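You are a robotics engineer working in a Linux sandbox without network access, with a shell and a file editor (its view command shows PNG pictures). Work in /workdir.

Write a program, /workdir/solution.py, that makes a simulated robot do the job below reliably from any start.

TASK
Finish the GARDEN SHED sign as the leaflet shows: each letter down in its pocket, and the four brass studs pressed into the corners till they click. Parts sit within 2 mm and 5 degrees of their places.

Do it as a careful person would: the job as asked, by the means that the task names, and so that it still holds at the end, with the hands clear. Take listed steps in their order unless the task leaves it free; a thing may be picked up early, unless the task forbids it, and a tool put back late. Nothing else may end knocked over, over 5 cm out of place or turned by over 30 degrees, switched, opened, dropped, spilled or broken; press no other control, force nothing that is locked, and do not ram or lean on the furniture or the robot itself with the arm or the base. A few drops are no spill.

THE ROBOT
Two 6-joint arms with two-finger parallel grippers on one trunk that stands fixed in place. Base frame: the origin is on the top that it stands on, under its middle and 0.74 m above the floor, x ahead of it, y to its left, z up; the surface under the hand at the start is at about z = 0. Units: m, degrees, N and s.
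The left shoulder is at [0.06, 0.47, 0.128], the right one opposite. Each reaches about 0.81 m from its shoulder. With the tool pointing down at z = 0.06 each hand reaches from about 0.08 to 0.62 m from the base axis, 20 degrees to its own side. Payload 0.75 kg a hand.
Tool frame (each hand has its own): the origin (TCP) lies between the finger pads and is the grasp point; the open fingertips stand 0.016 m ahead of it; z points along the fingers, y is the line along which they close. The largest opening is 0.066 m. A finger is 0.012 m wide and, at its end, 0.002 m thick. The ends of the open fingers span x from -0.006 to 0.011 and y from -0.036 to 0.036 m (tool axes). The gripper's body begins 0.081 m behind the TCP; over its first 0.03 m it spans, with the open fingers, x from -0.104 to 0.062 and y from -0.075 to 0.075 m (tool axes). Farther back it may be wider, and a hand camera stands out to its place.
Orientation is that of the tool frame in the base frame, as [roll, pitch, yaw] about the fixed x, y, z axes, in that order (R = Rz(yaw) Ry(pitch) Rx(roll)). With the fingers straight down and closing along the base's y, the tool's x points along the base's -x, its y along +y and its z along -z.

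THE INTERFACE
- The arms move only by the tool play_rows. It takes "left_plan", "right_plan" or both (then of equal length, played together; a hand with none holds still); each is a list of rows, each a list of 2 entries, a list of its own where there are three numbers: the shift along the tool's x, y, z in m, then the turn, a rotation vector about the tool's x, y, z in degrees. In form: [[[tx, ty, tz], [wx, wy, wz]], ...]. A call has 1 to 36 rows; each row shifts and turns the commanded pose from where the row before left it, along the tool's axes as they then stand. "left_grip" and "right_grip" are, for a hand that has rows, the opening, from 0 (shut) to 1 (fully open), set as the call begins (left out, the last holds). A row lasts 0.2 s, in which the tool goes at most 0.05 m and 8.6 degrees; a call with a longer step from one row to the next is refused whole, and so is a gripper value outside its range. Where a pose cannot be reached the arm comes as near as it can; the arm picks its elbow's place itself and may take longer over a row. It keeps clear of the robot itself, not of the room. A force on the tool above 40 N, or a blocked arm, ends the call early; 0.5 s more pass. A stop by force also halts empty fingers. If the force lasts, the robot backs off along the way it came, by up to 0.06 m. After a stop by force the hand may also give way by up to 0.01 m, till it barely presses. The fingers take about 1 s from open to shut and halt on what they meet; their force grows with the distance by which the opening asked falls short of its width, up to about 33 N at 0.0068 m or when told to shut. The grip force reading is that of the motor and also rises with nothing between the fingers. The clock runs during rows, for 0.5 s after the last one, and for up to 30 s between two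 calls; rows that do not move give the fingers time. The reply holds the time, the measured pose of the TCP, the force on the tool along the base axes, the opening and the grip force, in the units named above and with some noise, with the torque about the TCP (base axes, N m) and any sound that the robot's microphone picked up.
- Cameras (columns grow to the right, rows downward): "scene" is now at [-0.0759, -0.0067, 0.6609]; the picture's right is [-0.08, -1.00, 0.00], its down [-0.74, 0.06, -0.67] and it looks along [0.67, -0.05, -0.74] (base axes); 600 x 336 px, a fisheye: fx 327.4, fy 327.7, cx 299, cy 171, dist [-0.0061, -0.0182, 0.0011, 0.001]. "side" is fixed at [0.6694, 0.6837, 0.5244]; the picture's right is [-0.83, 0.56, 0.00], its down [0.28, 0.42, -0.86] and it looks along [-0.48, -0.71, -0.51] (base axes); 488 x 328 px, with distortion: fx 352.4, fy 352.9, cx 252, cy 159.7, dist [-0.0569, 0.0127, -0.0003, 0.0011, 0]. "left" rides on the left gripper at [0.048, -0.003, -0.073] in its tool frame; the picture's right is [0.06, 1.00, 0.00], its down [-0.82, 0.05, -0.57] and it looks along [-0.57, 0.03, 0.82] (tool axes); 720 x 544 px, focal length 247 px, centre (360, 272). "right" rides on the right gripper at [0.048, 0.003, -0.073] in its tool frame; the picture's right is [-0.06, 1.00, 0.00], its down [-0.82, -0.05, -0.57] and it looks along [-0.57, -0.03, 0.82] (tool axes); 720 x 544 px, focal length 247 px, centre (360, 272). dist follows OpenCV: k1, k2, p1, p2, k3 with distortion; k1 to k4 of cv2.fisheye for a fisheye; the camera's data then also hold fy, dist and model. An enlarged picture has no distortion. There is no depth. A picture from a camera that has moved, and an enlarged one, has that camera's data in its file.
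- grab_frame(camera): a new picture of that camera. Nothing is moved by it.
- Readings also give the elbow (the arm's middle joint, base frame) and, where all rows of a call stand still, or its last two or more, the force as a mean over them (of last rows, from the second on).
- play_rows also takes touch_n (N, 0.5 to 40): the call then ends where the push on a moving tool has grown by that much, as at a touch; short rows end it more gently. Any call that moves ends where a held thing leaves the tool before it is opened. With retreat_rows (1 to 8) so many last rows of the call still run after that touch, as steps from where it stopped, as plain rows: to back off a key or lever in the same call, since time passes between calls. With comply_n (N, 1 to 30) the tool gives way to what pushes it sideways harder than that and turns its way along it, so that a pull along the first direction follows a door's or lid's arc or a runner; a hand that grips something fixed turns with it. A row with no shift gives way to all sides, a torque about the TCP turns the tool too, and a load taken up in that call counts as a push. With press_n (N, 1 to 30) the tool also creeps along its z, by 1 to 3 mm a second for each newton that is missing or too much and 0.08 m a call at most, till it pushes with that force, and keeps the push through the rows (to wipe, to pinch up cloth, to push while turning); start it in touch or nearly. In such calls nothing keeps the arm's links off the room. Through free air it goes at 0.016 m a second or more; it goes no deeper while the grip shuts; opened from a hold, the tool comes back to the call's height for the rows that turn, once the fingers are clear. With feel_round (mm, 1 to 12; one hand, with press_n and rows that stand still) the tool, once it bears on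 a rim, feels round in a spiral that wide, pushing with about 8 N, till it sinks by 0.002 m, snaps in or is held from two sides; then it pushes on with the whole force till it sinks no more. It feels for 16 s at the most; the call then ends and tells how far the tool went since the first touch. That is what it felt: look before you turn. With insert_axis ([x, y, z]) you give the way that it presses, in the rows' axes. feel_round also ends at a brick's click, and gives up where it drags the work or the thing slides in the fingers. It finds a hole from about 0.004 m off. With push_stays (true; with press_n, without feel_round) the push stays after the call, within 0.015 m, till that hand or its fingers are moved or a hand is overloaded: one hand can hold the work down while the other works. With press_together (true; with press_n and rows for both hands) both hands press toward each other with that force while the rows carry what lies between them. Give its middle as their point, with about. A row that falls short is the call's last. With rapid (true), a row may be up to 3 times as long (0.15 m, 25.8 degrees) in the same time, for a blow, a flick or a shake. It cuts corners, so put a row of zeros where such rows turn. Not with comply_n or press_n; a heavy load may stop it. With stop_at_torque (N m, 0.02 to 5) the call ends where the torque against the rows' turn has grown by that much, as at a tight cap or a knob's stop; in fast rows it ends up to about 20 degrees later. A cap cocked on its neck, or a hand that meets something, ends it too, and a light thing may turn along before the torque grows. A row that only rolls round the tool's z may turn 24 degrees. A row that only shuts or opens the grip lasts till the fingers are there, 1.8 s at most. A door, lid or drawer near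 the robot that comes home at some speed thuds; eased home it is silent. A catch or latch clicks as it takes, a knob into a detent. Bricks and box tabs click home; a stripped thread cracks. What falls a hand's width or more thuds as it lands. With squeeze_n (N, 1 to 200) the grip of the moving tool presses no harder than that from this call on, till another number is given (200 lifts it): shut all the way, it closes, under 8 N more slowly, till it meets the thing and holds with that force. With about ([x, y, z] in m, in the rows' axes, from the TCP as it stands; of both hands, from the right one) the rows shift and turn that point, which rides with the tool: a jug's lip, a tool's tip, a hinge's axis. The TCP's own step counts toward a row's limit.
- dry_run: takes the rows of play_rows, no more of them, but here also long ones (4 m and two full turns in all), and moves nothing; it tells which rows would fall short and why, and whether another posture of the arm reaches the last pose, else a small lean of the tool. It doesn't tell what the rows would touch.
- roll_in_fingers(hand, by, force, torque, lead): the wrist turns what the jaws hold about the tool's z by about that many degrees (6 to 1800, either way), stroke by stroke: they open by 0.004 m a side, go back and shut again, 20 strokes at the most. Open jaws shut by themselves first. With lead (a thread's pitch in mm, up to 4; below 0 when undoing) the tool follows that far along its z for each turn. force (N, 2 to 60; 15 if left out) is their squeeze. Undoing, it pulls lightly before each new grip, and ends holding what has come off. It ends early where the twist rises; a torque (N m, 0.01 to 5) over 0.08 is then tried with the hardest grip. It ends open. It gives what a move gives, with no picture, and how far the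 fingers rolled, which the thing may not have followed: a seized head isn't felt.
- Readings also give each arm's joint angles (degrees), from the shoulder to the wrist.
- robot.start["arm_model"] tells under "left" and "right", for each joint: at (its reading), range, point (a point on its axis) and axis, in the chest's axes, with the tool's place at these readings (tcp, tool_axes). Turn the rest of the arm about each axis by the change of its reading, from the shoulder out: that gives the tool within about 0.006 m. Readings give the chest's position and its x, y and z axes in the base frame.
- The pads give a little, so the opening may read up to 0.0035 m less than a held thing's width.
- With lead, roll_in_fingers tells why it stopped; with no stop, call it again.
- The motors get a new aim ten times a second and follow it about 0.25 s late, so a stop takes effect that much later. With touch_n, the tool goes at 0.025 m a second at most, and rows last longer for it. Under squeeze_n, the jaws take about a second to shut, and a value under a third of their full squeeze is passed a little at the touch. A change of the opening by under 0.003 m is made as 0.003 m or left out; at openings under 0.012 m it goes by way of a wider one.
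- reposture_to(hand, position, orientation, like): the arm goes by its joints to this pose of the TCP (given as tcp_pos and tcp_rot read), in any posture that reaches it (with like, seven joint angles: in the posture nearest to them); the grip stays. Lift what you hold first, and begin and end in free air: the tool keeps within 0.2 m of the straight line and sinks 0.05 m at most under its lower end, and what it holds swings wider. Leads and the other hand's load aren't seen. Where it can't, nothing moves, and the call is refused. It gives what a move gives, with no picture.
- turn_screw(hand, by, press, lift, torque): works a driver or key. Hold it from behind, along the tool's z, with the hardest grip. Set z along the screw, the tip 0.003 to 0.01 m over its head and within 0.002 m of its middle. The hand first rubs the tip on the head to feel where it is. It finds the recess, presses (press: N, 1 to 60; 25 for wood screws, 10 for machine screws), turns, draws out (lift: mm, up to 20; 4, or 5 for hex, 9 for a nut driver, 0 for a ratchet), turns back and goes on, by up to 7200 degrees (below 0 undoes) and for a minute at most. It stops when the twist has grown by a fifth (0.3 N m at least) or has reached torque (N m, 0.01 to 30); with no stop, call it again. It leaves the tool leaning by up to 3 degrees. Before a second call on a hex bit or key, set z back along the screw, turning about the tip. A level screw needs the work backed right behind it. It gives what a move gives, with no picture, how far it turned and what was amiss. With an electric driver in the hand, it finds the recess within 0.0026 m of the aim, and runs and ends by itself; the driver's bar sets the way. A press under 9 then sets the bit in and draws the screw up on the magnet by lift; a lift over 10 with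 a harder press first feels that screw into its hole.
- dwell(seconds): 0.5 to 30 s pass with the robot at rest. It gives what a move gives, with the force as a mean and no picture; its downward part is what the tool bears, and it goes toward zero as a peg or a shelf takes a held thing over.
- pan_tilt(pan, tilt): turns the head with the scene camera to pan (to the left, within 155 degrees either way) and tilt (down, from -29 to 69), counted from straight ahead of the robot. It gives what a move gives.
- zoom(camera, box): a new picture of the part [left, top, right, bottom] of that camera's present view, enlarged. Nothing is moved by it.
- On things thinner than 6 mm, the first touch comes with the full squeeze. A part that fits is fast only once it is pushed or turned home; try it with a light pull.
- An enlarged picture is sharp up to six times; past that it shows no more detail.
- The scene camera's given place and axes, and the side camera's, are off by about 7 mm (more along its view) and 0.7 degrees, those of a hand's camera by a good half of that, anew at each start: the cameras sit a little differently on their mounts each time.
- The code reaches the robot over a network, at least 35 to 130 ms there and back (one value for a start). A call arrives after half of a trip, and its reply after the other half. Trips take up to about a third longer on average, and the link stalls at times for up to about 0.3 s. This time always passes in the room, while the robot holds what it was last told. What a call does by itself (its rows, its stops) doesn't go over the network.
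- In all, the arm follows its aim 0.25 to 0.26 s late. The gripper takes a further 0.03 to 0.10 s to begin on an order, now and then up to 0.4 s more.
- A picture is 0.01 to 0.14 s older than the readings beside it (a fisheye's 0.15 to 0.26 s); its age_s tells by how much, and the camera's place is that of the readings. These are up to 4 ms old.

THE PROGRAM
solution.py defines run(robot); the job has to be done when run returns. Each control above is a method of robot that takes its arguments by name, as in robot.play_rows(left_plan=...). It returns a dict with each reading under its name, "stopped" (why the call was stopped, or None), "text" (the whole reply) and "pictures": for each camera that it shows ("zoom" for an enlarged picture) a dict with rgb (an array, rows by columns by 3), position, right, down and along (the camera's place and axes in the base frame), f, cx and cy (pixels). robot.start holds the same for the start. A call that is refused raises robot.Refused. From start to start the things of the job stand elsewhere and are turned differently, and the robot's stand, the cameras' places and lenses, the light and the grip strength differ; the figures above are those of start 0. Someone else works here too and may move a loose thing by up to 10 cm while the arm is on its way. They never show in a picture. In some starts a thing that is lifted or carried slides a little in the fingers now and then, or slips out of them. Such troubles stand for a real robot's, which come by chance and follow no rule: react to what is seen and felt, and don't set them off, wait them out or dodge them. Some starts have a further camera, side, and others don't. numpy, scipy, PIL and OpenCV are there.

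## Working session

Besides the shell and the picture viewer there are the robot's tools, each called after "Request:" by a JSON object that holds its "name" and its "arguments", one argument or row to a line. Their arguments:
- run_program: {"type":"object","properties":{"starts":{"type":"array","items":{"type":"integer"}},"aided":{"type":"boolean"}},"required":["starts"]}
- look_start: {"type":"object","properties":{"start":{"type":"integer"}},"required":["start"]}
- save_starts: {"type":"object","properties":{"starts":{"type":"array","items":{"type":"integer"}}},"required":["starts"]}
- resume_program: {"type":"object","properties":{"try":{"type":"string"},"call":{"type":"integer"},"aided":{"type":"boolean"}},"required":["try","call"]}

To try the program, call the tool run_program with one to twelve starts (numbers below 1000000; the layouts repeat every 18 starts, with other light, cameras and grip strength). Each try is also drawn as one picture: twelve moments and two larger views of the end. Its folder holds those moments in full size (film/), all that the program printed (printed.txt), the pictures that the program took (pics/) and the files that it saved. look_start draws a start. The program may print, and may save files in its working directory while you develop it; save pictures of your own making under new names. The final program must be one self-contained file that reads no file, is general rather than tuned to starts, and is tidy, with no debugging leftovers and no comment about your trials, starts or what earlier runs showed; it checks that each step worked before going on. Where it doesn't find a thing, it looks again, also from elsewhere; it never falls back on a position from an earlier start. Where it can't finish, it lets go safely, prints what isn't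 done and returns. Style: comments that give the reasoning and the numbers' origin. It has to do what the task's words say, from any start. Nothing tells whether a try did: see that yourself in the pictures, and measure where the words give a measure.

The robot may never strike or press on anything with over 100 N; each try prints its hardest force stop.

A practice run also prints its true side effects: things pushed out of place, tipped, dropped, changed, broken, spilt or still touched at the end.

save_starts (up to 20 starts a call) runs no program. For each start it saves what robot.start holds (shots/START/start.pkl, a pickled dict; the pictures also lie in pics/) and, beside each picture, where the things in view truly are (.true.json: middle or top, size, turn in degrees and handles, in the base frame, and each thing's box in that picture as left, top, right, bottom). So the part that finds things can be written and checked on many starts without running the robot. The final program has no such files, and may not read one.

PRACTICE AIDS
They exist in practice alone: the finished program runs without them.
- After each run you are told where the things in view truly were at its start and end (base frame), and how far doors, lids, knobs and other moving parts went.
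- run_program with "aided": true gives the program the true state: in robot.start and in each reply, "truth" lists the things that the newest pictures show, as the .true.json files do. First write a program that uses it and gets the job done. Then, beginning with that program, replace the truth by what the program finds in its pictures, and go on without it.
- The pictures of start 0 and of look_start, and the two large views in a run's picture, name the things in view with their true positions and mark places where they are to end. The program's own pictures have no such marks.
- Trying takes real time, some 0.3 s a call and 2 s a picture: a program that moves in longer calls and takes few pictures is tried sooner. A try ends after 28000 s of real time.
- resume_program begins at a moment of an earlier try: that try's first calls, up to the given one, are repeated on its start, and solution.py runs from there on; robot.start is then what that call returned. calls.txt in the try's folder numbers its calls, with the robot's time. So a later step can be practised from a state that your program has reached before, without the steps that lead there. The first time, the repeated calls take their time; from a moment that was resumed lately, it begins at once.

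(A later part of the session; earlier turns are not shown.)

```bash
cd /workdir && ls && ls src tools runs && wc -l src/*.py && cat src/a_base.py src/b_shapes.py
```

```text
pics
runs
shots
solution.py
src
start0
tools
v
runs:
002_start0
003_start0
004_start1
005_start0
006_start18
006_start19
006_start20
006_start21
006_start22
006_start23
006_start24
006_start25
006_start26
007_start27
007_start28
007_start29
007_start30
007_start31
007_start32
007_start33
007_start34
007_start35
008_start36
008_start37
008_start38
009_start36
010_start36
010_start37
010_start38
011_start36
011_start37
011_start38

src:
a_base.py
b_shapes.py
c_vision.py
d_arm.py

tools:
a1.py
a2.py
a3.py
a4.py
a5.py
build.sh
dbg.py
lib.py
m1.py
shapefit.py
show.py
t.py
truth.py
x1.py
x2.py
x3.py
x4.py
xh.py
xlib.py
   89 src/a_base.py
  178 src/b_shapes.py
  178 src/c_vision.py
  199 src/d_arm.py
  644 total
"""Finish the GARDEN SHED sign: ten letters into their pockets, then four studs into the corners.

Lengths are in mm and angles in degrees throughout; poses are 4x4 matrices.
"""
import cv2
import numpy as np
from scipy.optimize import least_squares
from scipy.spatial.transform import Rotation

X, Y, Z = 0, 1, 2


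class Trouble(Exception):
    """A step did not work; the job looks again and tries anew."""


# ---------------------------------------------------------------- geometry

def turn(axis, degrees):
    """Pose(s) turned about a coordinate axis."""
    a = np.radians(degrees)
    i, j = (axis + 1) % 3, (axis + 2) % 3
    pose = np.zeros(np.shape(a) + (4, 4)) + np.eye(4)
    pose[..., i, i] = pose[..., j, j] = np.cos(a)
    pose[..., j, i] = np.sin(a)
    pose[..., i, j] = -np.sin(a)
    return pose


def shift(x=0.0, y=0.0, z=0.0):
    pose = np.eye(4)
    pose[:3, 3] = x, y, z
    return pose


def frame(axes, origin):
    pose = shift(*origin)
    pose[:3, :3] = axes
    return pose


inv = np.linalg.inv


def carry(pose, points):
    """Points of a frame, given in the frame that holds its pose."""
    return np.asarray(points) @ pose[:3, :3].T + pose[:3, 3]


def nudge(pose, step):
    """The pose shifted by step[:3] and turned about its own origin by step[3:], in outer axes."""
    spin = Rotation.from_rotvec(step[3:], degrees=True).as_matrix()
    return frame(spin @ pose[:3, :3], pose[:3, 3] + step[:3])


def gap(start, end):
    """The step that nudges start onto end."""
    spin = Rotation.from_matrix(end[:3, :3] @ start[:3, :3].T).as_rotvec(degrees=True)
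    return np.r_[end[:3, 3] - start[:3, 3], spin]


def length(vectors):
    return np.linalg.norm(vectors, axis=-1)


def unit(vectors):
    return vectors / (length(vectors)[..., None] + 1e-12)


def tilt_of(pose):
    """Angle of a frame's z axis from straight up."""
    return np.degrees(np.arccos(np.clip(pose[..., 2, 2], -1, 1)))


def heading(vector):
    return np.degrees(np.arctan2(vector[..., 1], vector[..., 0]))


def aligned(start, end):
    """The smallest turn that takes one direction into another."""
    axis = np.cross(start, end)
    angle = np.arctan2(length(axis), np.dot(start, end))
    return frame(Rotation.from_rotvec(unit(axis + [1e-9, 0, 0]) * angle).as_matrix(), (0, 0, 0))


# Tool pointing down and closing along the base's y.
DOWN = turn(Y, 180)


# ---------------------------------------------------------------- shapes

def cap_triangles(loops):
    """Triangles that fill flat outlines (holes included), cut into strips at every corner's y."""
    a = np.vstack(loops)
    b = np.vstack([np.roll(loop, -1, 0) for loop in loops])
    levels = np.unique(a[:, Y].round(6))
    triangles = []
    for low, high in zip(levels, levels[1:]):
        cut = (a[:, Y] - (low + high) / 2) * (b[:, Y] - (low + high) / 2) < 0
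        slope = (b - a)[cut] / (b - a)[cut, Y, None]
        p, q = (a[cut] + slope * (y - a[cut, Y, None]) for y in (low, high))
        order = np.argsort(p[:, X] + q[:, X])
        for i, j in zip(order[::2], order[1::2]):
            triangles += [(p[i], p[j], q[j]), (p[i], q[j], q[i])]
    return np.array(triangles)


def along(starts, ends, spacing):
    """Evenly spread points on line pieces, with the index of the piece of each."""
    counts = np.diff(np.round(np.cumsum(length(ends - starts)) / spacing), prepend=0).astype(int)
    index = np.repeat(np.arange(len(counts)), counts)
    share = np.concatenate([(np.arange(n) + 0.5) / max(n, 1) for n in counts])
    return starts[index] + share[:, None] * (ends - starts)[index], index


class Solid:
    """A body made of walls between level rings; each wall is an array [ring, corner, xyz].

    Rings run anticlockwise (clockwise round a hole) and are listed from the bottom up.
    """

    def __init__(self, walls, spacing):
        walls = [np.asarray(wall, float) for wall in walls]
        triangles = [cap_triangles([wall[end] for wall in walls]) for end in (0, -1)]
        lines = []
        for wall in walls:
            ahead = np.roll(wall, -1, 1)
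            normal = unit(np.cross(ahead[1:] - wall[:-1], wall[1:] - ahead[:-1]))
            up = np.zeros_like(wall[:1]) + [0, 0, 1]
            capped = np.concatenate([-up, normal, up])
            lines += [(wall, ahead, capped[:-1], capped[1:]),
                      (wall[:-1], wall[1:], np.roll(normal, 1, 1), normal)]
            triangles += [np.stack([wall[:-1], ahead[:-1], ahead[1:]], 2).reshape(-1, 3, 3),
                          np.stack([wall[:-1], ahead[1:], wall[1:]], 2).reshape(-1, 3, 3)]
        starts, ends, one, other = (np.vstack([line[k].reshape(-1, 3) for line in lines]) for k in range(4))
        self.points, index = along(starts, ends, spacing)
        self.tangents = unit(ends - starts)[index]
        self.faces = np.stack([one, other])[:, index]
        # A fold of over 40 degrees shows as an edge even where it is not on the outline.
        self.sharp = (one * other).sum(1)[index] < np.cos(np.radians(40))
        triangles = np.vstack(triangles)
        sides = triangles[:, 1:] - triangles[:, :1]
        self.triangles = triangles[length(np.cross(sides[:, 0], sides[:, 1])) > 1e-6]
        self.corners = np.vstack([wall.reshape(-1, 3) for wall in walls])
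        self.radius = length(self.corners).max()

    def hides(self, points, eye):
        """Which points lie behind the body as seen from the eye (all in the body's frame)."""
        rays = self.triangles - eye
        rays = rays[np.linalg.det(rays) < -1e-3] if len(rays) > 200 else rays[abs(np.linalg.det(rays)) > 1e-3]
        shares = inv(rays.transpose(0, 2, 1)) @ (points - eye).T
        beyond = 1 + 0.2 / length(points - eye)
        return ((shares.min(1) > 1e-7) & (shares.sum(1) > beyond)).any(0)

    def edges(self, eye):
        """Points and directions of the edges seen from the eye, and their colour cues (none)."""
        front = ((eye - self.points) * self.faces).sum(2) > 0
        seen = np.flatnonzero((front[0] != front[1]) | (self.sharp & front[0]))
        seen = seen[~self.hides(self.points[seen], eye)]
        return self.points[seen], self.tangents[seen], np.zeros((len(seen), 3))


def prism(loops, bottom, top, spacing):
    return Solid([[np.c_[loop, np.full(len(loop), z)] for z in (bottom, top)] for loop in loops], spacing)


def circle(radius, corners=24):
    a = np.arange(corners) * 2 * np.pi / corners
    return radius * np.c_[np.cos(a), np.sin(a)]


def rectangle(half_x, half_y):
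    return np.array([(-1, -1), (1, -1), (1, 1), (-1, 1)]) * [half_x, half_y]


# Letters are 34 x 46 x 18 with strokes 9 wide; outlines as measured in close pictures.
OUTLINES = {
    'A': [[(0, 0), (9, 0), (9, 13), (25, 13), (25, 0), (34, 0), (34, 36), (24, 46), (10, 46), (0, 36)],
          [(9, 22), (9, 33), (13, 37), (21, 37), (25, 33), (25, 22)]],
    'D': [[(0, 0), (24, 0), (34, 10), (34, 36), (24, 46), (0, 46)],
          [(9, 9), (9, 37), (21, 37), (25, 33), (25, 13), (21, 9)]],
    'E': [[(0, 0), (34, 0), (34, 9), (9, 9), (9, 18.5), (27, 18.5), (27, 27.5), (9, 27.5), (9, 37),
           (34, 37), (34, 46), (0, 46)]],
    'G': [[(7, 0), (27, 0), (34, 7), (34, 26), (17, 26), (17, 18), (25, 18), (25, 9), (9, 9), (9, 37),
           (34, 37), (34, 42), (30, 46), (7, 46), (0, 39), (0, 7)]],
    'H': [[(0, 0), (9, 0), (9, 18.5), (25, 18.5), (25, 0), (34, 0), (34, 46), (25, 46), (25, 27.5),
           (9, 27.5), (9, 46), (0, 46)]],
    'N': [[(0, 0), (9, 0), (9, 29), (25, 0), (34, 0), (34, 46), (25, 46), (25, 17), (9, 46), (0, 46)]],
    'R': [[(0, 0), (9, 0), (9, 17), (16, 17), (24, 0), (34, 0), (26, 18), (34, 24), (34, 39), (27, 46), (0, 46)],
          [(9, 26), (9, 37), (25, 37), (25, 26)]],
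    'S': [[(4, 0), (27, 0), (34, 7), (34, 22), (28.5, 27.5), (9, 27.5), (9, 37), (34, 37), (34, 42), (30, 46),
           (7, 46), (0, 39), (0, 24), (5.5, 18.5), (25, 18.5), (25, 9), (0, 9), (0, 4)]],
}
OUTLINES = {name: [np.subtract(loop, (17.0, 23.0)) for loop in loops] for name, loops in OUTLINES.items()}
HALF_LETTER = np.array([17.0, 23.0, 9.0])

# The stud as (radius, height) from the tip of its peg to the top of its dome; its origin is
# the middle of the head's straight part, where the fingers take it.
STUD_PROFILE = [(3, -10.5), (4, -9.5), (4, -4), (9, -4), (9, 3.9), (8.15, 5.8), (6.25, 7.2), (3, 8)]

SHAPES = {name: prism(loops, -9, 9, 2.0) for name, loops in OUTLINES.items()}
SHAPES['stud'] = Solid([[np.c_[circle(r, 32), np.full(32, z)] for r, z in STUD_PROFILE]], 1.0)
BOARD = prism([rectangle(130, 80)], -17, 0, 6.0)

# The plaque's origin is the middle of its top face; x runs along the text, y up the sign.
PLAQUE_TOP, BOARD_TOP = 27.0, 17.0
POCKET_DEPTH, POCKET_PLAY = 5.0, 0.35
POCKETS = [(name, shift(43 * (i - (len(word) - 1) / 2), y))
           for word, y in (('GARDEN', 24), ('SHED', -48)) for i, name in enumerate(word)]
HOLES = [shift(x, y) for y in (52, -74) for x in (-148, 148)]
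HOLE_RADIUS = 4.25


class Plaque(Solid):
    """Known by the borders between its green face and what is redder: pockets, holes, gold line."""

    def __init__(self):
        arch = [(90 * np.cos(a), 72 + 22 * np.sin(a)) for a in np.linspace(0, np.pi, 9)]
        outline = np.array([(-168, -94), (168, -94), (168, 72), *arch, (-168, 72)])
        super().__init__([[np.c_[outline, np.full(len(outline), z)] for z in (-PLAQUE_TOP, 0)]], 4.0)
        lines = []  # start, end, spacing, outward offset; the green lies to the right
        for name, place in POCKETS:
            for loop in OUTLINES[name]:
                lines.append((loop + place[:2, 3], np.roll(loop, -1, 0) + place[:2, 3], 3.0, POCKET_PLAY))
        for place in HOLES:
            loop = circle(HOLE_RADIUS + 0.03) + place[:2, 3]
            lines.append((loop, np.roll(loop, -1, 0), 1.0, 0))
        # The gold line runs 4.0 to 5.9 in from the rim; only its straight stretches are used.
        a = np.array([(-161, -94), (168, -87), (161, 72), (-95, 72), (-168, 65)], float)
        b = np.array([(161, -94), (168, 65), (95, 72), (-161, 72), (-168, -87)], float)
        lines += [(a, b, 3.0, -4.0), (b, a, 3.0, 5.9)]
        marks, directions = [], []
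        for starts, ends, spacing, offset in lines:
            points, index = along(starts, ends, spacing)
            tangents = unit(ends - starts)[index]
            marks.append(points + offset * tangents[:, ::-1] * [1, -1])
            directions.append(tangents)
        self.marks, self.directions = (np.pad(np.vstack(v), ((0, 0), (0, 1))) for v in (marks, directions))

    def edges(self, eye):
        return self.marks, self.directions, np.zeros_like(self.marks) + [-2.0, 2.0, 0]


PLAQUE = Plaque()



def finger(side, rings, spacing):
    """One finger (side +1 or -1) from rings of (z, x from, x to, inner y, outer y), fingers shut."""
    wall = [[(x0, y0, z), (x1, y0, z), (x1, y1, z), (x0, y1, z)] for z, x0, x1, y0, y1 in rings]
    return Solid([np.array(wall)[:, ::side] * [1, side, 1]], spacing)


# Fingers in the tool frame, measured in the hand cameras' pictures: the wedge at the end exactly,
# the whole finger with 1 mm to spare, as something that hides what lies behind it.
TIP_Z, TIP_X = 16.0, 3.3
TIP_RINGS = [(-20, -14.65, 15.35, 3.6, 18.1), (TIP_Z, -1.7, 8.3, 0, 1.5)]
FINGER_RINGS = [(-70, -34, 34, 6, 30), (-44, -24.5, 33, 5, 30), (-36, -21.5, 19.5, 4.4, 26.5),
                (TIP_Z + 1, -2.2, 9, -0.8, 2)]
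TIPS = {side: finger(side, TIP_RINGS, 1.0) for side in (1, -1)}
FINGERS = {side: finger(side, FINGER_RINGS, 4.0) for side in (1, -1)}
WIDEST = 66.0


def jaws(shapes, opening, tool=np.eye(4)):
    return [(solid, tool @ shift(y=side * opening / 2)) for side, solid in shapes.items()]
```

```bash
cd /workdir && cat src/c_vision.py
```

```text
# ---------------------------------------------------------------- fitting shapes to pictures

# Relative changes of red, green and blue -> brightness and two colour differences. Colour counts
# double, because shadows change the brightness alone.
CONTRAST = np.array([[1 / 3, 2, 0], [1 / 3, -2, 2], [1 / 3, 0, -2]], np.float32)
# Relative change per pixel at which an edge counts half; about three times the pictures' grain.
FAINT = 0.03


class View:
    """A pinhole picture with the pose of its camera (x right, y down, z along the view)."""

    def __init__(self, picture, pose):
        self.rgb = np.asarray(picture['rgb'], np.float32)
        self.size = np.array(self.rgb.shape[1::-1])
        self.f = float(picture['f'])
        self.centre = np.array([picture['cx'], picture['cy']]) - 0.5
        self.pose = pose
        self.levels = {}

    @property
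    def eye(self):
        return self.pose[:3, 3]

    def local(self, points):
        return (np.asarray(points) - self.eye) @ self.pose[:3, :3]

    def project(self, points):
        v = self.local(points)
        return self.f * v[..., :2] / np.maximum(v[..., 2:], 1.0) + self.centre

    def shows(self, points, margin=4):
        uv = self.project(points)
        return (self.local(points)[..., Z] > 20) & ((uv > margin) & (uv < self.size - 1 - margin)).all(-1)

    def scale(self, point):
        """Pixels per mm at a point."""
        return self.f / max(self.local(point)[Z], 20.0)

    def point_at(self, pixel, height):
        """Where a pixel's ray meets a level plane."""
        ray = self.pose[:3, :3] @ np.r_[(pixel - self.centre) / self.f, 1]
        return self.eye + ray * (height - self.eye[Z]) / min(ray[Z], -1e-3)

    def slopes(self, level):
        """Relative change of each colour along the columns and rows, at 1 / 2**level size."""
        if level not in self.levels:
            image = self.rgb
            for _ in range(level):
                image = cv2.pyrDown(image)
            base = cv2.GaussianBlur(image, (0, 0), 5) + 12
            image = cv2.GaussianBlur(image, (0, 0), 0.7)
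            self.levels[level] = [cv2.Sobel(image, -1, *order, scale=1 / 8) / base for order in ((1, 0), (0, 1))]
        return self.levels[level]

    def strength(self, pixels, normals, cues, level):
        """How strong an edge with these normals is at pixels [point, try, uv].

        A point with a cue answers only to that change of colour along its normal.
        """
        where = (pixels / 2 ** level).astype(np.float32)
        du, dv = (cv2.remap(slope, where, None, cv2.INTER_LINEAR) for slope in self.slopes(level))
        nu, nv = normals.astype(np.float32).T[:, :, None, None]
        across, lengthwise = du * nu + dv * nv, dv * nu - du * nv
        cued = (across * cues[:, None].astype(np.float32)).sum(2)
        plain = length(across @ CONTRAST)
        return np.maximum(np.where(cues.any(1)[:, None], cued, plain) - 0.6 * length(lengthwise @ CONTRAST), 0)


class Outline:
    """The edges that a group of solids shows in one view, kept in the group's frame."""

    def __init__(self, view, pieces, pose, blockers=(), most=500):
        eye = carry(inv(pose), view.eye)
        found = []
        for solid, place in pieces:
            points, tangents, cues = solid.edges(carry(inv(place), eye))
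            found.append((carry(place, points), tangents @ place[:3, :3].T, cues))
        points, tangents, cues = (np.vstack(part) for part in zip(*found))
        world = carry(pose, points)
        keep = np.flatnonzero(view.shows(world))
        others = [(solid, pose @ place) for solid, place in pieces] if len(pieces) > 1 else []
        for solid, place in [*blockers, *others]:
            rays = unit(world[keep] - view.eye)
            near = length(np.cross(rays, place[:3, 3] - view.eye)) < solid.radius
            if near.any():
                back = inv(place)
                near[near] = solid.hides(carry(back, world[keep[near]]), carry(back, view.eye))
                keep = keep[~near]
        self.share = len(keep) / max(len(points), 1)
        keep = keep[np.linspace(0, len(keep) - 1, min(most, len(keep))).astype(int)]
        self.view, self.points, self.tangents, self.cues = view, points[keep], tangents[keep], cues[keep]

    def __len__(self):
        return len(self.points)

    def drawn(self, pose):
        """World points, their pixels and the picture normals (to the right of the tangents)."""
        world = carry(pose, self.points)
        pixels = self.view.project(world)
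        run = unit(self.view.project(world + 0.1 * self.tangents @ pose[:3, :3].T) - pixels)
        return world, pixels, run[:, ::-1] * [-1, 1]

    def measure(self, pose, spread):
        """Per point: pixels to the picture's edge nearby, trust in it (0..1), and its Jacobian."""
        view = self.view
        world, pixels, normals = self.drawn(pose)
        level = int(np.clip(np.log2(spread / 1.2), 0, 3))
        reach = int(2.5 * spread / 2 ** level) + 2
        steps = np.arange(-reach, reach + 1.0) * 2 ** level
        s = view.strength(pixels[:, None] + steps[:, None] * normals[:, None], normals, self.cues, level)
        before, middle, after = s[:, :-2], s[:, 1:-1], s[:, 2:]
        peak = (middle > before) & (middle >= after)
        offsets = steps[1:-1] + 2 ** level * peak * 0.5 * (after - before) / np.maximum(2 * middle - before - after, 1e-9)
        weights = peak * middle ** 2 / (middle ** 2 + FAINT ** 2) * np.exp(-0.5 * (offsets / spread) ** 2)
        total = weights.sum(1)
        push = np.c_[view.f * normals, -((pixels - view.centre) * normals).sum(1)]
        push = push / view.local(world)[:, 2:] @ view.pose[:3, :3].T
        jacobian = np.c_[push, np.radians(np.cross(world - pose[:3, 3], push))]
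        return (weights * offsets).sum(1) / (total + 1e-9), np.minimum(total, 1), jacobian


class Fit:
    """Pose at which a group of solids lies best on the edges of some views.

    pieces: (solid, pose in the group's frame); blockers: (solid, world pose) that may hide them;
    doubt: how far the guess may be off along and about the world's axes; slack: how far (mm) the
    edges may be from where they are drawn at first.
    """

    def __init__(self, views, pieces, guess, doubt, slack, blockers=(), start=None):
        self.pose = guess if start is None else start
        prior = np.diag(1 / np.square(doubt, dtype=float)) if np.ndim(doubt) == 1 else inv(doubt)
        self.score, self.count, self.share, self.cover = 0.0, 0, 0.0, inv(prior)
        scales = [view.scale(self.pose[:3, 3]) if pieces[0][0].radius < 100 else
                  view.f / abs(view.eye[Z] - self.pose[2, 3]) for view in views]
        while True:
            outlines = [Outline(view, pieces, self.pose, blockers) for view in views]
            used = [(o, max(slack * k, 0.9)) for o, k in zip(outlines, scales) if len(o) > 5]
            if not used:
                return
            for _ in range(3):
                normal, pull, trusts = prior.copy(), prior @ gap(self.pose, guess), []
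                for outline, spread in used:
                    offsets, trust, jacobian = outline.measure(self.pose, spread)
                    # Neighbouring points err together, so about four of them count as one.
                    weighted = jacobian.T * (trust / (trust + 0.2) / (4 * spread ** 2))
                    normal += weighted @ jacobian
                    pull += weighted @ offsets
                    trusts.append(trust)
                self.pose = nudge(self.pose, np.linalg.solve(normal, pull))
            if slack <= 0.25 or slack * max(scales) <= 0.9:
                break
            slack = max(slack * 0.6, 0.25)
        self.outlines, self.trusts = [o for o, _ in used], trusts
        trust = np.concatenate(trusts)
        self.score, self.count, self.cover = trust.mean(), len(trust), inv(normal)
        self.share = max(o.share for o in outlines)


def slide(view, pieces, guess, reach, blockers=(), grain=1.5):
    """The guess moved across the view, by up to reach, to where its edges find most support."""
    outline = Outline(view, pieces, guess, blockers, most=150)
    if len(outline) < 6:
        return guess, 0.0
    world, pixels, normals = outline.drawn(guess)
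    scale = view.scale(world.mean(0))
    level = int(np.clip(np.round(np.log2(grain * scale / 1.5)), 0, 3))
    steps = np.arange(-reach, reach + 0.01, max(grain, reach / 20))
    moves = np.stack(np.meshgrid(steps, steps), -1).reshape(-1, 2)
    moves = moves[length(moves) <= reach + 0.01]
    nearness = view.f / view.local(world)[:, Z]
    s = view.strength(pixels[:, None] + moves * nearness[:, None, None], normals, outline.cues, level)
    support = (s / (s + 2 * FAINT)).mean(0) * (1 - 0.15 * (length(moves) / reach) ** 2)
    best = support.argmax()
    return shift(*view.pose[:3, :2] @ moves[best]) @ guess, support[best]
```

```bash
cd /workdir && cat src/d_arm.py
```

```text
# ---------------------------------------------------------------- the arms

# Links as in robot.start["arm_model"]: shoulder to elbow (forward, up), forearm, wrist to TCP.
UPPER_ARM, FOREARM, HAND = (59.5, 300.0), 300.0, 200.0
# Joints: waist, shoulder, elbow, forearm roll, wrist pitch, wrist roll. The ranges are the
# model's less a margin; they also keep off the stretched elbow and the straight wrist.
LOWEST = np.array([-150, -95, 24, -120, 14, -168.0])
HIGHEST = np.array([150, 67, 165, 120, 122, 168.0])
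# A joint stays put until its command leads it by this much (friction against a soft servo).
DEAD_BAND = np.array([0.15, 0.9, 0.35, 0.15, 0.2, 0.2])
# The middle of that band lies off zero by the arm's weight.
SAG = np.array([0, -0.5, 0.2, 0, -0.2, 0])


def forward(shoulder, joints):
    q = np.moveaxis(np.asarray(joints, float), -1, 0)
    return (shift(*shoulder) @ turn(Z, q[0]) @ turn(Y, q[1]) @ shift(UPPER_ARM[0], 0, UPPER_ARM[1])
            @ turn(Y, q[2]) @ shift(z=FOREARM) @ turn(Z, q[3]) @ turn(Y, q[4]) @ turn(Z, q[5]) @ shift(z=HAND))


def inverse(shoulder, pose):
    """Joint angles, elbow up, for tool pose(s); out of reach the elbow comes out stretched."""
    wrist = pose[..., :3, 3] - HAND * pose[..., :3, 2] - shoulder
    upper, skew = np.hypot(*UPPER_ARM), np.arctan2(*UPPER_ARM)
    bend = np.arccos(np.clip(((wrist ** 2).sum(-1) - upper ** 2 - FOREARM ** 2) / (2 * upper * FOREARM), -1, 1))
    lean = (np.arctan2(length(wrist[..., :2]), wrist[..., Z])
            - np.arctan2(FOREARM * np.sin(bend), upper + FOREARM * np.cos(bend)))
    waist = heading(wrist)
    m = turn(Y, -np.degrees(lean + bend)) @ turn(Z, -waist) @ pose
    return np.stack([waist, np.degrees(lean - skew), np.degrees(bend + skew), heading(m[..., :2, 2]),
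                     tilt_of(m), heading(m[..., 2, :2] * [-1, 1])], -1)


def camera_pose(picture):
    axes = np.array([picture['right'], picture['down'], picture['along']]).T
    return frame(Rotation.from_matrix(axes).as_matrix(), 1000 * np.array(picture['position']))


class Drive:
    """Moves one arm so that its readings, not its commands, end up where they are wanted."""

    def __init__(self, robot, name):
        self.robot, self.name = robot, name
        self.side = 1 if name == 'left' else -1
        model = robot.start['arm_model'][name]
        self.shoulder = 1000 * (np.array(model['point'][1]) + robot.start['chest position'])
        self.note(robot.start)
        self.command = self.joints
        # Command minus reading at which each joint starts to move down (row 0) and up (row 1).
        self.leads = SAG + np.array([-DEAD_BAND, DEAD_BAND])

    def note(self, reply):
        self.reply = reply
        axes = Rotation.from_euler('xyz', reply[self.name + '_tcp_rot'], degrees=True).as_matrix()
        self.reading = frame(axes, 1000 * np.array(reply[self.name + '_tcp_pos']))
        self.joints = inverse(self.shoulder, self.reading)
        self.opening = 1000 * reply[self.name + '_opening']

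    def reposture(self, pose):
        """Go by the joints to a pose in the readings' terms; the command is then known exactly."""
        self.command = inverse(self.shoulder, pose)
        signs = [-self.side, 1, 1, -self.side, 1, -self.side]
        self.note(self.robot.reposture_to(
            hand=self.name, position=(pose[:3, 3] / 1000).tolist(),
            orientation=Rotation.from_matrix(pose[:3, :3]).as_euler('xyz', degrees=True).tolist(),
            like=np.insert(self.command * signs, 2, 0).tolist()))

    def send(self, commands, opening=None, **options):
        """Play commanded joint angles, one to a row (more where a row would be too long)."""
        rows = []
        last = forward(self.shoulder, self.command)
        for pose in forward(self.shoulder, commands):
            step = gap(last, pose)
            count = int(max(length(step[:3]) / 49, length(step[3:]) / 8.5)) + 1
            for _ in range(count):
                own = step.reshape(2, 3) @ last[:3, :3] / count
                rows.append([(own[0] / 1000).tolist(), own[1].tolist()])
                last = nudge(last, step / count)
        if opening is not None:
            options[self.name + '_grip'] = float(np.clip(opening / WIDEST, 0, 1))
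        self.command = np.array(commands[-1])
        for first in range(0, len(rows), 36):
            self.note(self.robot.play_rows(**{self.name + '_plan': rows[first:first + 36]}, **options))
            if self.reply['stopped']:
                self.command = self.joints + self.leads.mean(0)
                raise Trouble(f'the {self.name} arm was stopped: {self.reply["stopped"]}')

    def follow(self, path, free=True, **options):
        """Lead the readings along a path of joint angles; in free air, learn the leads anew."""
        lead, last, commands = self.command - self.joints, self.joints, []
        way = np.sign(lead - self.leads.mean(0))
        moved = np.zeros(6, bool)
        for joints in path:
            # A joint turns back only for a step that is worth crossing its dead band.
            moving = ((joints - last) * way > 0) | (abs(joints - last) > DEAD_BAND / 4)
            way = np.where(moving, np.sign(joints - last), way)
            lead = np.where(moving, np.where(way > 0, self.leads[1], self.leads[0]), lead)
            last = np.where(moving, joints, last)
            moved |= moving
            commands.append(last + lead)
        self.send(commands + commands[-1:], **options)
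        if free:
            # The joints stick and slip, so only half of a miss is put down to the lead.
            missed = np.clip(last - self.joints, -1, 1) * moved
            self.leads += missed * np.where([way < 0, way > 0], 0.5, 0.25)
            self.leads = self.leads.mean(0) + [[-1], [1]] * np.clip(
                (self.leads[1] - self.leads[0]) / 2, DEAD_BAND / 2, DEAD_BAND * 1.8)


class Arm(Drive):
    """An arm with its camera, in world terms: readings are corrected by what the camera has seen."""

    def __init__(self, robot, name):
        super().__init__(robot, name)
        self.stated_mount = inv(self.reading) @ camera_pose(robot.start['pictures'][name])
        self.mount = self.stated_mount
        self.sightings = []
        self.set_errors(np.zeros(18))

    def set_errors(self, errors):
        """Errors of the joints' zeros, of the tool on its flange and of the world's frame."""
        self.errors = errors
        self.flange = nudge(np.eye(4), errors[6:12])
        self.base = nudge(shift(x=350), errors[12:]) @ shift(x=-350)

    def pose_at(self, joints):
        return self.base @ forward(self.shoulder, joints + self.errors[:6]) @ self.flange

    def joints_for(self, pose):
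        return inverse(self.shoulder, inv(self.base) @ pose @ inv(self.flange)) - self.errors[:6]

    @property
    def tool(self):
        return self.pose_at(self.joints)

    def fingers(self):
        return jaws(FINGERS, self.opening, self.tool)

    def calibrate(self, tool):
        """Take in that the tool was truly seen at this pose, and fit the errors to all sightings."""
        self.sightings.append((self.joints, tool))
        # The task gives some degrees for the readings and 7 mm and 0.7 degrees for the scene
        # camera, which sets the world's frame; that frame is levelled on the plaque, though.
        doubt = np.array([1.5, 1, 1, 2, 2, 2, .4, .4, .4, .3, .3, .3, 8, 8, .7, .2, .2, .8])

        def misfit(errors):
            self.set_errors(errors)
            gaps = [gap(self.pose_at(joints), seen) / np.repeat([0.5, 0.2], 3) for joints, seen in self.sightings]
            return np.concatenate([errors / doubt, *gaps])

        self.set_errors(least_squares(misfit, self.errors, x_scale=doubt, diff_step=None, max_nfev=6).x)

    def look(self, point=None, half=None):
        """A picture of the hand's camera: all of it, or enlarged to half mm round a world point."""
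        if point is None:
            reply = self.robot.grab_frame(camera=self.name)
        else:
            whole = View(self.robot.start['pictures'][self.name], self.tool @ self.mount)
            size = whole.size * np.clip(2 * half * whole.scale(point) / whole.size[1], 1 / 5, 1)
            corner = np.clip(whole.project(point) - size / 2, 0, whole.size - size)
            reply = self.robot.zoom(camera=self.name, box=np.r_[corner, corner + size].round().tolist())
        if self.name + '_tcp_pos' in reply:
            self.note(reply)
        return View(reply['pictures'][self.name if point is None else 'zoom'], self.tool @ self.mount)

    def find_fingertips(self):
        """Measure where the camera sits (it is some mm off) from the open fingers in its picture."""
        view = self.look(carry(self.tool, [0, 0, TIP_Z]), 45)
        view.pose = self.stated_mount
        tips = jaws(TIPS, self.opening)
        fits = [Fit([view], tips, np.eye(4), [3, 3, 4, .4, .4, .4], 2,
                    start=slide(view, tips, shift(*depth * view.pose[:3, 2]), 14, grain=1)[0])
                for depth in (-6, 0, 6)]
        best = max(fits, key=lambda fit: fit.score)
        if best.score > 0.55:
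            self.mount = inv(best.pose) @ self.stated_mount
        return best.score > 0.55

    def path(self, waypoints, speed):
        """Joint angles, row by row, through waypoints: straight for the TCP, easing in and out."""
        poses = [self.tool, *waypoints]
        joints = np.array([self.joints, *[self.joints_for(pose) for pose in waypoints]])
        places = np.array([pose[:3, 3] for pose in poses])
        rows = np.maximum(length(np.diff(places, axis=0)) / (0.2 * speed), abs(np.diff(joints, axis=0)).max(1) / 7)
        marks = np.r_[0, np.cumsum(rows + 1e-6)]
        count = int(marks[-1] + min(marks[-1], 2)) + 1
        pace = np.minimum(np.minimum(np.arange(count) + 1, count - np.arange(count)), 3)
        at = marks[-1] * np.cumsum(pace) / pace.sum()
        poses = self.pose_at(np.stack([np.interp(at, marks, q) for q in joints.T], 1))
        poses[:, :3, 3] = np.stack([np.interp(at, marks, p) for p in places.T], 1)
        return self.joints_for(poses)

    def move(self, *waypoints, speed=200, **options):
        self.follow(self.path(waypoints, speed), **options)

    def grip(self, opening, rows=1, **options):
        self.send([self.command] * rows, opening, **options)
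```

```bash
cd /workdir && cat tools/dbg.py tools/xh.py tools/build.sh && cat tools/x3.py
```

```text
import sys,pickle,glob,time
sys.path.insert(0,'/workdir/tools')
from lib import *
np.set_printoptions(precision=2,suppress=True,linewidth=200)
def L(s): return pickle.load(open(glob.glob(f'/workdir/runs/00[67]_start{s}/log.pkl')[0],'rb'))
def TR(s): return pickle.load(open(glob.glob(f'/workdir/runs/00[67]_start{s}/truth.pkl')[0],'rb'))
def campose(p): return frame(Rotation.from_matrix(np.array([p['right'],p['down'],p['along']]).T).as_matrix(),np.array(p['position'])*1000)
def readpose(r,h): return frame(Rotation.from_euler('xyz',r[h+'_tcp_rot'],degrees=True).as_matrix(),np.array(r[h+'_tcp_pos'])*1000)
def canvas(view,k=1,gamma=0.75):
    im=(255*(view.rgb[:,:,::-1]/255)**gamma).astype(np.uint8)
    return cv2.resize(im,None,fx=k,fy=k,interpolation=cv2.INTER_CUBIC)
def draw(im,view,pieces,pose,blockers=(),k=1,col=None):
    o=Outline(view,pieces,pose,blockers,most=3000)
    if len(o)==0: return im
    _,uv,_=o.drawn(pose);_,t,_=o.measure(pose,1.5)
    for u,w in zip(uv,t):
        u=(u+.5)*k-.5
        cv2.circle(im,(int(u[0]*16),int(u[1]*16)),12,col or (0,int(255*w),int(255*(1-w))),-1,cv2.LINE_AA,4)
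    return im
def sheet(ims,n,path='/workdir/v/a.png'):
    ims=list(ims)
    h=max(i.shape[0] for i in ims);w=max(i.shape[1] for i in ims)
    ims=[cv2.copyMakeBorder(i,0,h-i.shape[0],0,w-i.shape[1],0) for i in ims]
    while len(ims)%n: ims.append(ims[0]*0)
    cv2.imwrite(path,np.vstack([np.hstack(ims[i:i+n]) for i in range(0,len(ims),n)]))
def crop(im,view,P,half,size,k=1):
    u=(view.project(P)+.5)*k;h=int(half*view.scale(P)*k)
    return cv2.resize(cv2.getRectSubPix(im,(2*h,2*h),tuple(map(float,u))),(size,size),interpolation=cv2.INTER_AREA)
def label(im,s):
    cv2.putText(im,s,(2,12),0,.42,(0,0,0),3);cv2.putText(im,s,(2,12),0,.42,(255,255,0),1);return im

import pickle,time,os,re
np.set_printoptions(precision=2,suppress=True,linewidth=200)
START=int(re.search(r'start(\d+)',os.getcwd()).group(1))
LOG=[]
def things(r):
    tr=r['truth'];return tr['things'] if isinstance(tr,dict) else tr
def keep(tag,view,**kw):
    LOG.append(dict(tag=tag,rgb=view.rgb.astype(np.uint8),f=view.f,cx=view.centre[0]+.5,cy=view.centre[1]+.5,pose=view.pose,**kw))
CTL=[]
_follow=Drive.follow
def follow(s,path,free=True,**k):
    q0=s.joints;_follow(s,path,free,**k);CTL.append(dict(h=s.name,q0=q0,path=np.array(path),cmd=s.command,got=s.joints,free=free))
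Drive.follow=follow
def dump(): pickle.dump(LOG,open('log.pkl','wb'));pickle.dump(CTL,open('ctl.pkl','wb'))
def lean(azimuth,tilt): return turn(Z,azimuth)@turn(Y,-tilt)@turn(Z,-azimuth)
def setup(robot,hands):
    A={h:Arm(robot,h) for h in('left','right')}
    for a in A.values(): a.reposture(shift(250,a.side*520,250)@DOWN)
    robot.pan_tilt(pan=0,tilt=56)
    TH=things(robot.grab_frame(camera='scene'))
    t=[t for t in TH if 'plaque' in t['name']][0]
    PL=shift(t['centre'][0]*1000,t['centre'][1]*1000,27)@turn(Z,t['yaw']);P=[(PLAQUE,np.eye(4))]
    for h in hands:
        a=A[h];az=heading(PL[:3,3]-a.shoulder)
        for k,(r,daz,yaw,la,lt) in enumerate(((400,0,0,0,20),(530,0,90,0,0),(460,8,-120,90,22),(460,-8,-20,-90,22))):
            T=shift(*a.shoulder[:2],150)@turn(Z,az+daz)@shift(r)@lean(la,lt)@turn(Z,yaw)@DOWN
            a.move(T)
            if k==0: print('tips',a.find_fingertips(),gap(a.stated_mount,a.mount))
            v=a.look();B=a.fingers()
            F=[Fit([v],P,PL,[10,10,10,3,3,3],4,B,start=slide(v,P,nudge(PL,np.r_[0,0,0,0,0,dy]),28,B,grain=2.5)[0]) for dy in(-3,0,3)]
            f=max(F,key=lambda f:f.score);
            if f.score>.55: a.calibrate(PL@inv(f.pose)@a.tool)
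    return A,TH,PL
def brief(a):
    t=a.reply['text'];h=a.name
    ex=[l for l in t.split('\n') if l and not re.match(r'(left|right)_|time_s|chest|head|\w+ joints allow',l)]
    return f"w {a.opening:.1f} gf {a.reply[h+'_gripper_force']} F {a.reply[h+'_force']} {' | '.join(ex)[:400]}"
#!/bin/bash
# lib.py = all modules (for offline tests); with an argument: solution.py = modules + that file
cd /workdir
cat src/[a-z]_*.py > tools/lib.py
if [ -n "$1" ]; then cat tools/lib.py "$@" > solution.py; fi
def run(robot):
    try: trial(robot)
    finally: dump()
def trial(robot):
    A,TH,PL=setup(robot,['right']);a=A['right'];P=[(PLAQUE,np.eye(4))]
    name={36:'G',37:'H',38:'D',39:'S'}[START]
    t=[t for t in TH if f'cut {name.lower()} ' in t['name'] and t['centre'][1]<0][0]
    L=[(SHAPES[name],np.eye(4))];T=shift(*np.array(t['centre'])*1000)@turn(Z,t['yaw'])
    pocket=[p for n,p in POCKETS if n==name][-1]@shift(z=9)
    best=None
    for yaw in ((0,180) if name in 'DS' else (90,270)):
      for tl in (0,-10,10,-20,20):
        G=shift(z=-1)@turn(Z,yaw)@DOWN@turn(Y,tl)@shift(-TIP_X,0,-TIP_Z)
        q=np.array([a.joints_for(T@G),a.joints_for(PL@pocket@G)])
        m=min(np.minimum(q-LOWEST,HIGHEST-q).min(),10)-abs(tl)*.2
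        if best is None or m>best[0]: best=(m,G,46 if name in 'DS' else 34,tl)
    m,G,w,tl=best;print('grasp',m,w,tl)
    a.move(shift(z=80)@T@G,opening=w+14)
    a.move(shift(z=30)@T@G,speed=100)
    v=a.look(T[:3,3],45);f=Fit([v],L,T,[5,5,2,1,1,5],2.5,a.fingers(),start=slide(v,L,T,10,a.fingers())[0]);keep('pre',v,T=f.pose,name=name,B=(a.tool,a.opening))
    print('letter',gap(T,f.pose),f.score);T=f.pose
    a.move(shift(z=12)@T@G,speed=60);print('err',gap(shift(z=12)@T@G,a.tool))
    a.move(T@G,speed=40);print('err',gap(T@G,a.tool),brief(a))
    a.grip(0);print('shut',gap(T@G,a.tool),brief(a))
    held=inv(a.tool)@T
    a.move(shift(z=50)@a.tool,speed=100);print('lifted',brief(a))
    def see(tag,plq=True):
        nonlocal held,PL
        v=a.look(carry(a.tool@held,[0,0,0]),42);B=a.fingers()
        f=Fit([v],L,a.tool@held,[3,3,3,4,4,4],2,B);new=inv(a.tool)@f.pose
        s=f'{tag}: held {gap(held,new)} sc {f.score:.2f}';held=new
        keep(tag,v,T=f.pose,name=name,B=(a.tool,a.opening))
        if plq:
            v2=a.look();g=Fit([v2,v],P,PL,[2,2,2,.5,.5,.5],2,B+[(SHAPES[name],f.pose)]);PL=g.pose
            s+=f' pl {g.score:.2f} rel {gap(np.eye(4),inv(PL@pocket)@f.pose)}'
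        print(s)
        return gap(np.eye(4),inv(PL@pocket)@f.pose)
    see('lift',False)
    goal=lambda x,y,z: PL@pocket@shift(x,y,z)@inv(held)
    rel=lambda: gap(np.eye(4),inv(PL@pocket)@a.tool@held)
    a.move(goal(0,0,45));a.move(goal(0,0,20),speed=80);see('hover')
    for k,(ox,oy) in enumerate(((0,0),(0,0),(1.2,0),(0,-1.2),(-1.5,1.5))):
        if k: a.move(goal(0,0,22),speed=60)
        a.move(goal(ox,oy,9),speed=40);print(' at9',rel())
        a.move(goal(ox,oy,3),speed=25);print(' at3',rel())
        a.move(goal(ox,oy,-7),speed=15,free=False);print(' down',rel(),brief(a));e=see(f'down{k}')
        if e[2]>-2:
            if k%2==0:
                s=np.arange(1,33)/32;pts=[goal(2.0*u*np.cos(u*8*np.pi),2.0*u*np.sin(u*8*np.pi),-5) for u in s]
                a.follow(a.joints_for(np.array(pts+[goal(0,0,-7)])),free=False);print(' spiral',rel(),brief(a))
            else:
                ax=(-np.array([0,0,1.])@a.tool[:3,:3]).tolist()
                a.send([a.command]*2,press_n=8,feel_round=3,insert_axis=ax);print(' feel',rel(),brief(a));a.command=a.joints+a.leads.mean(0)
            see(f'search{k}')
    a.grip(w+8);see('open');a.move(shift(z=60)@a.tool,speed=60)
    v=a.look();keep('end',v)
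```

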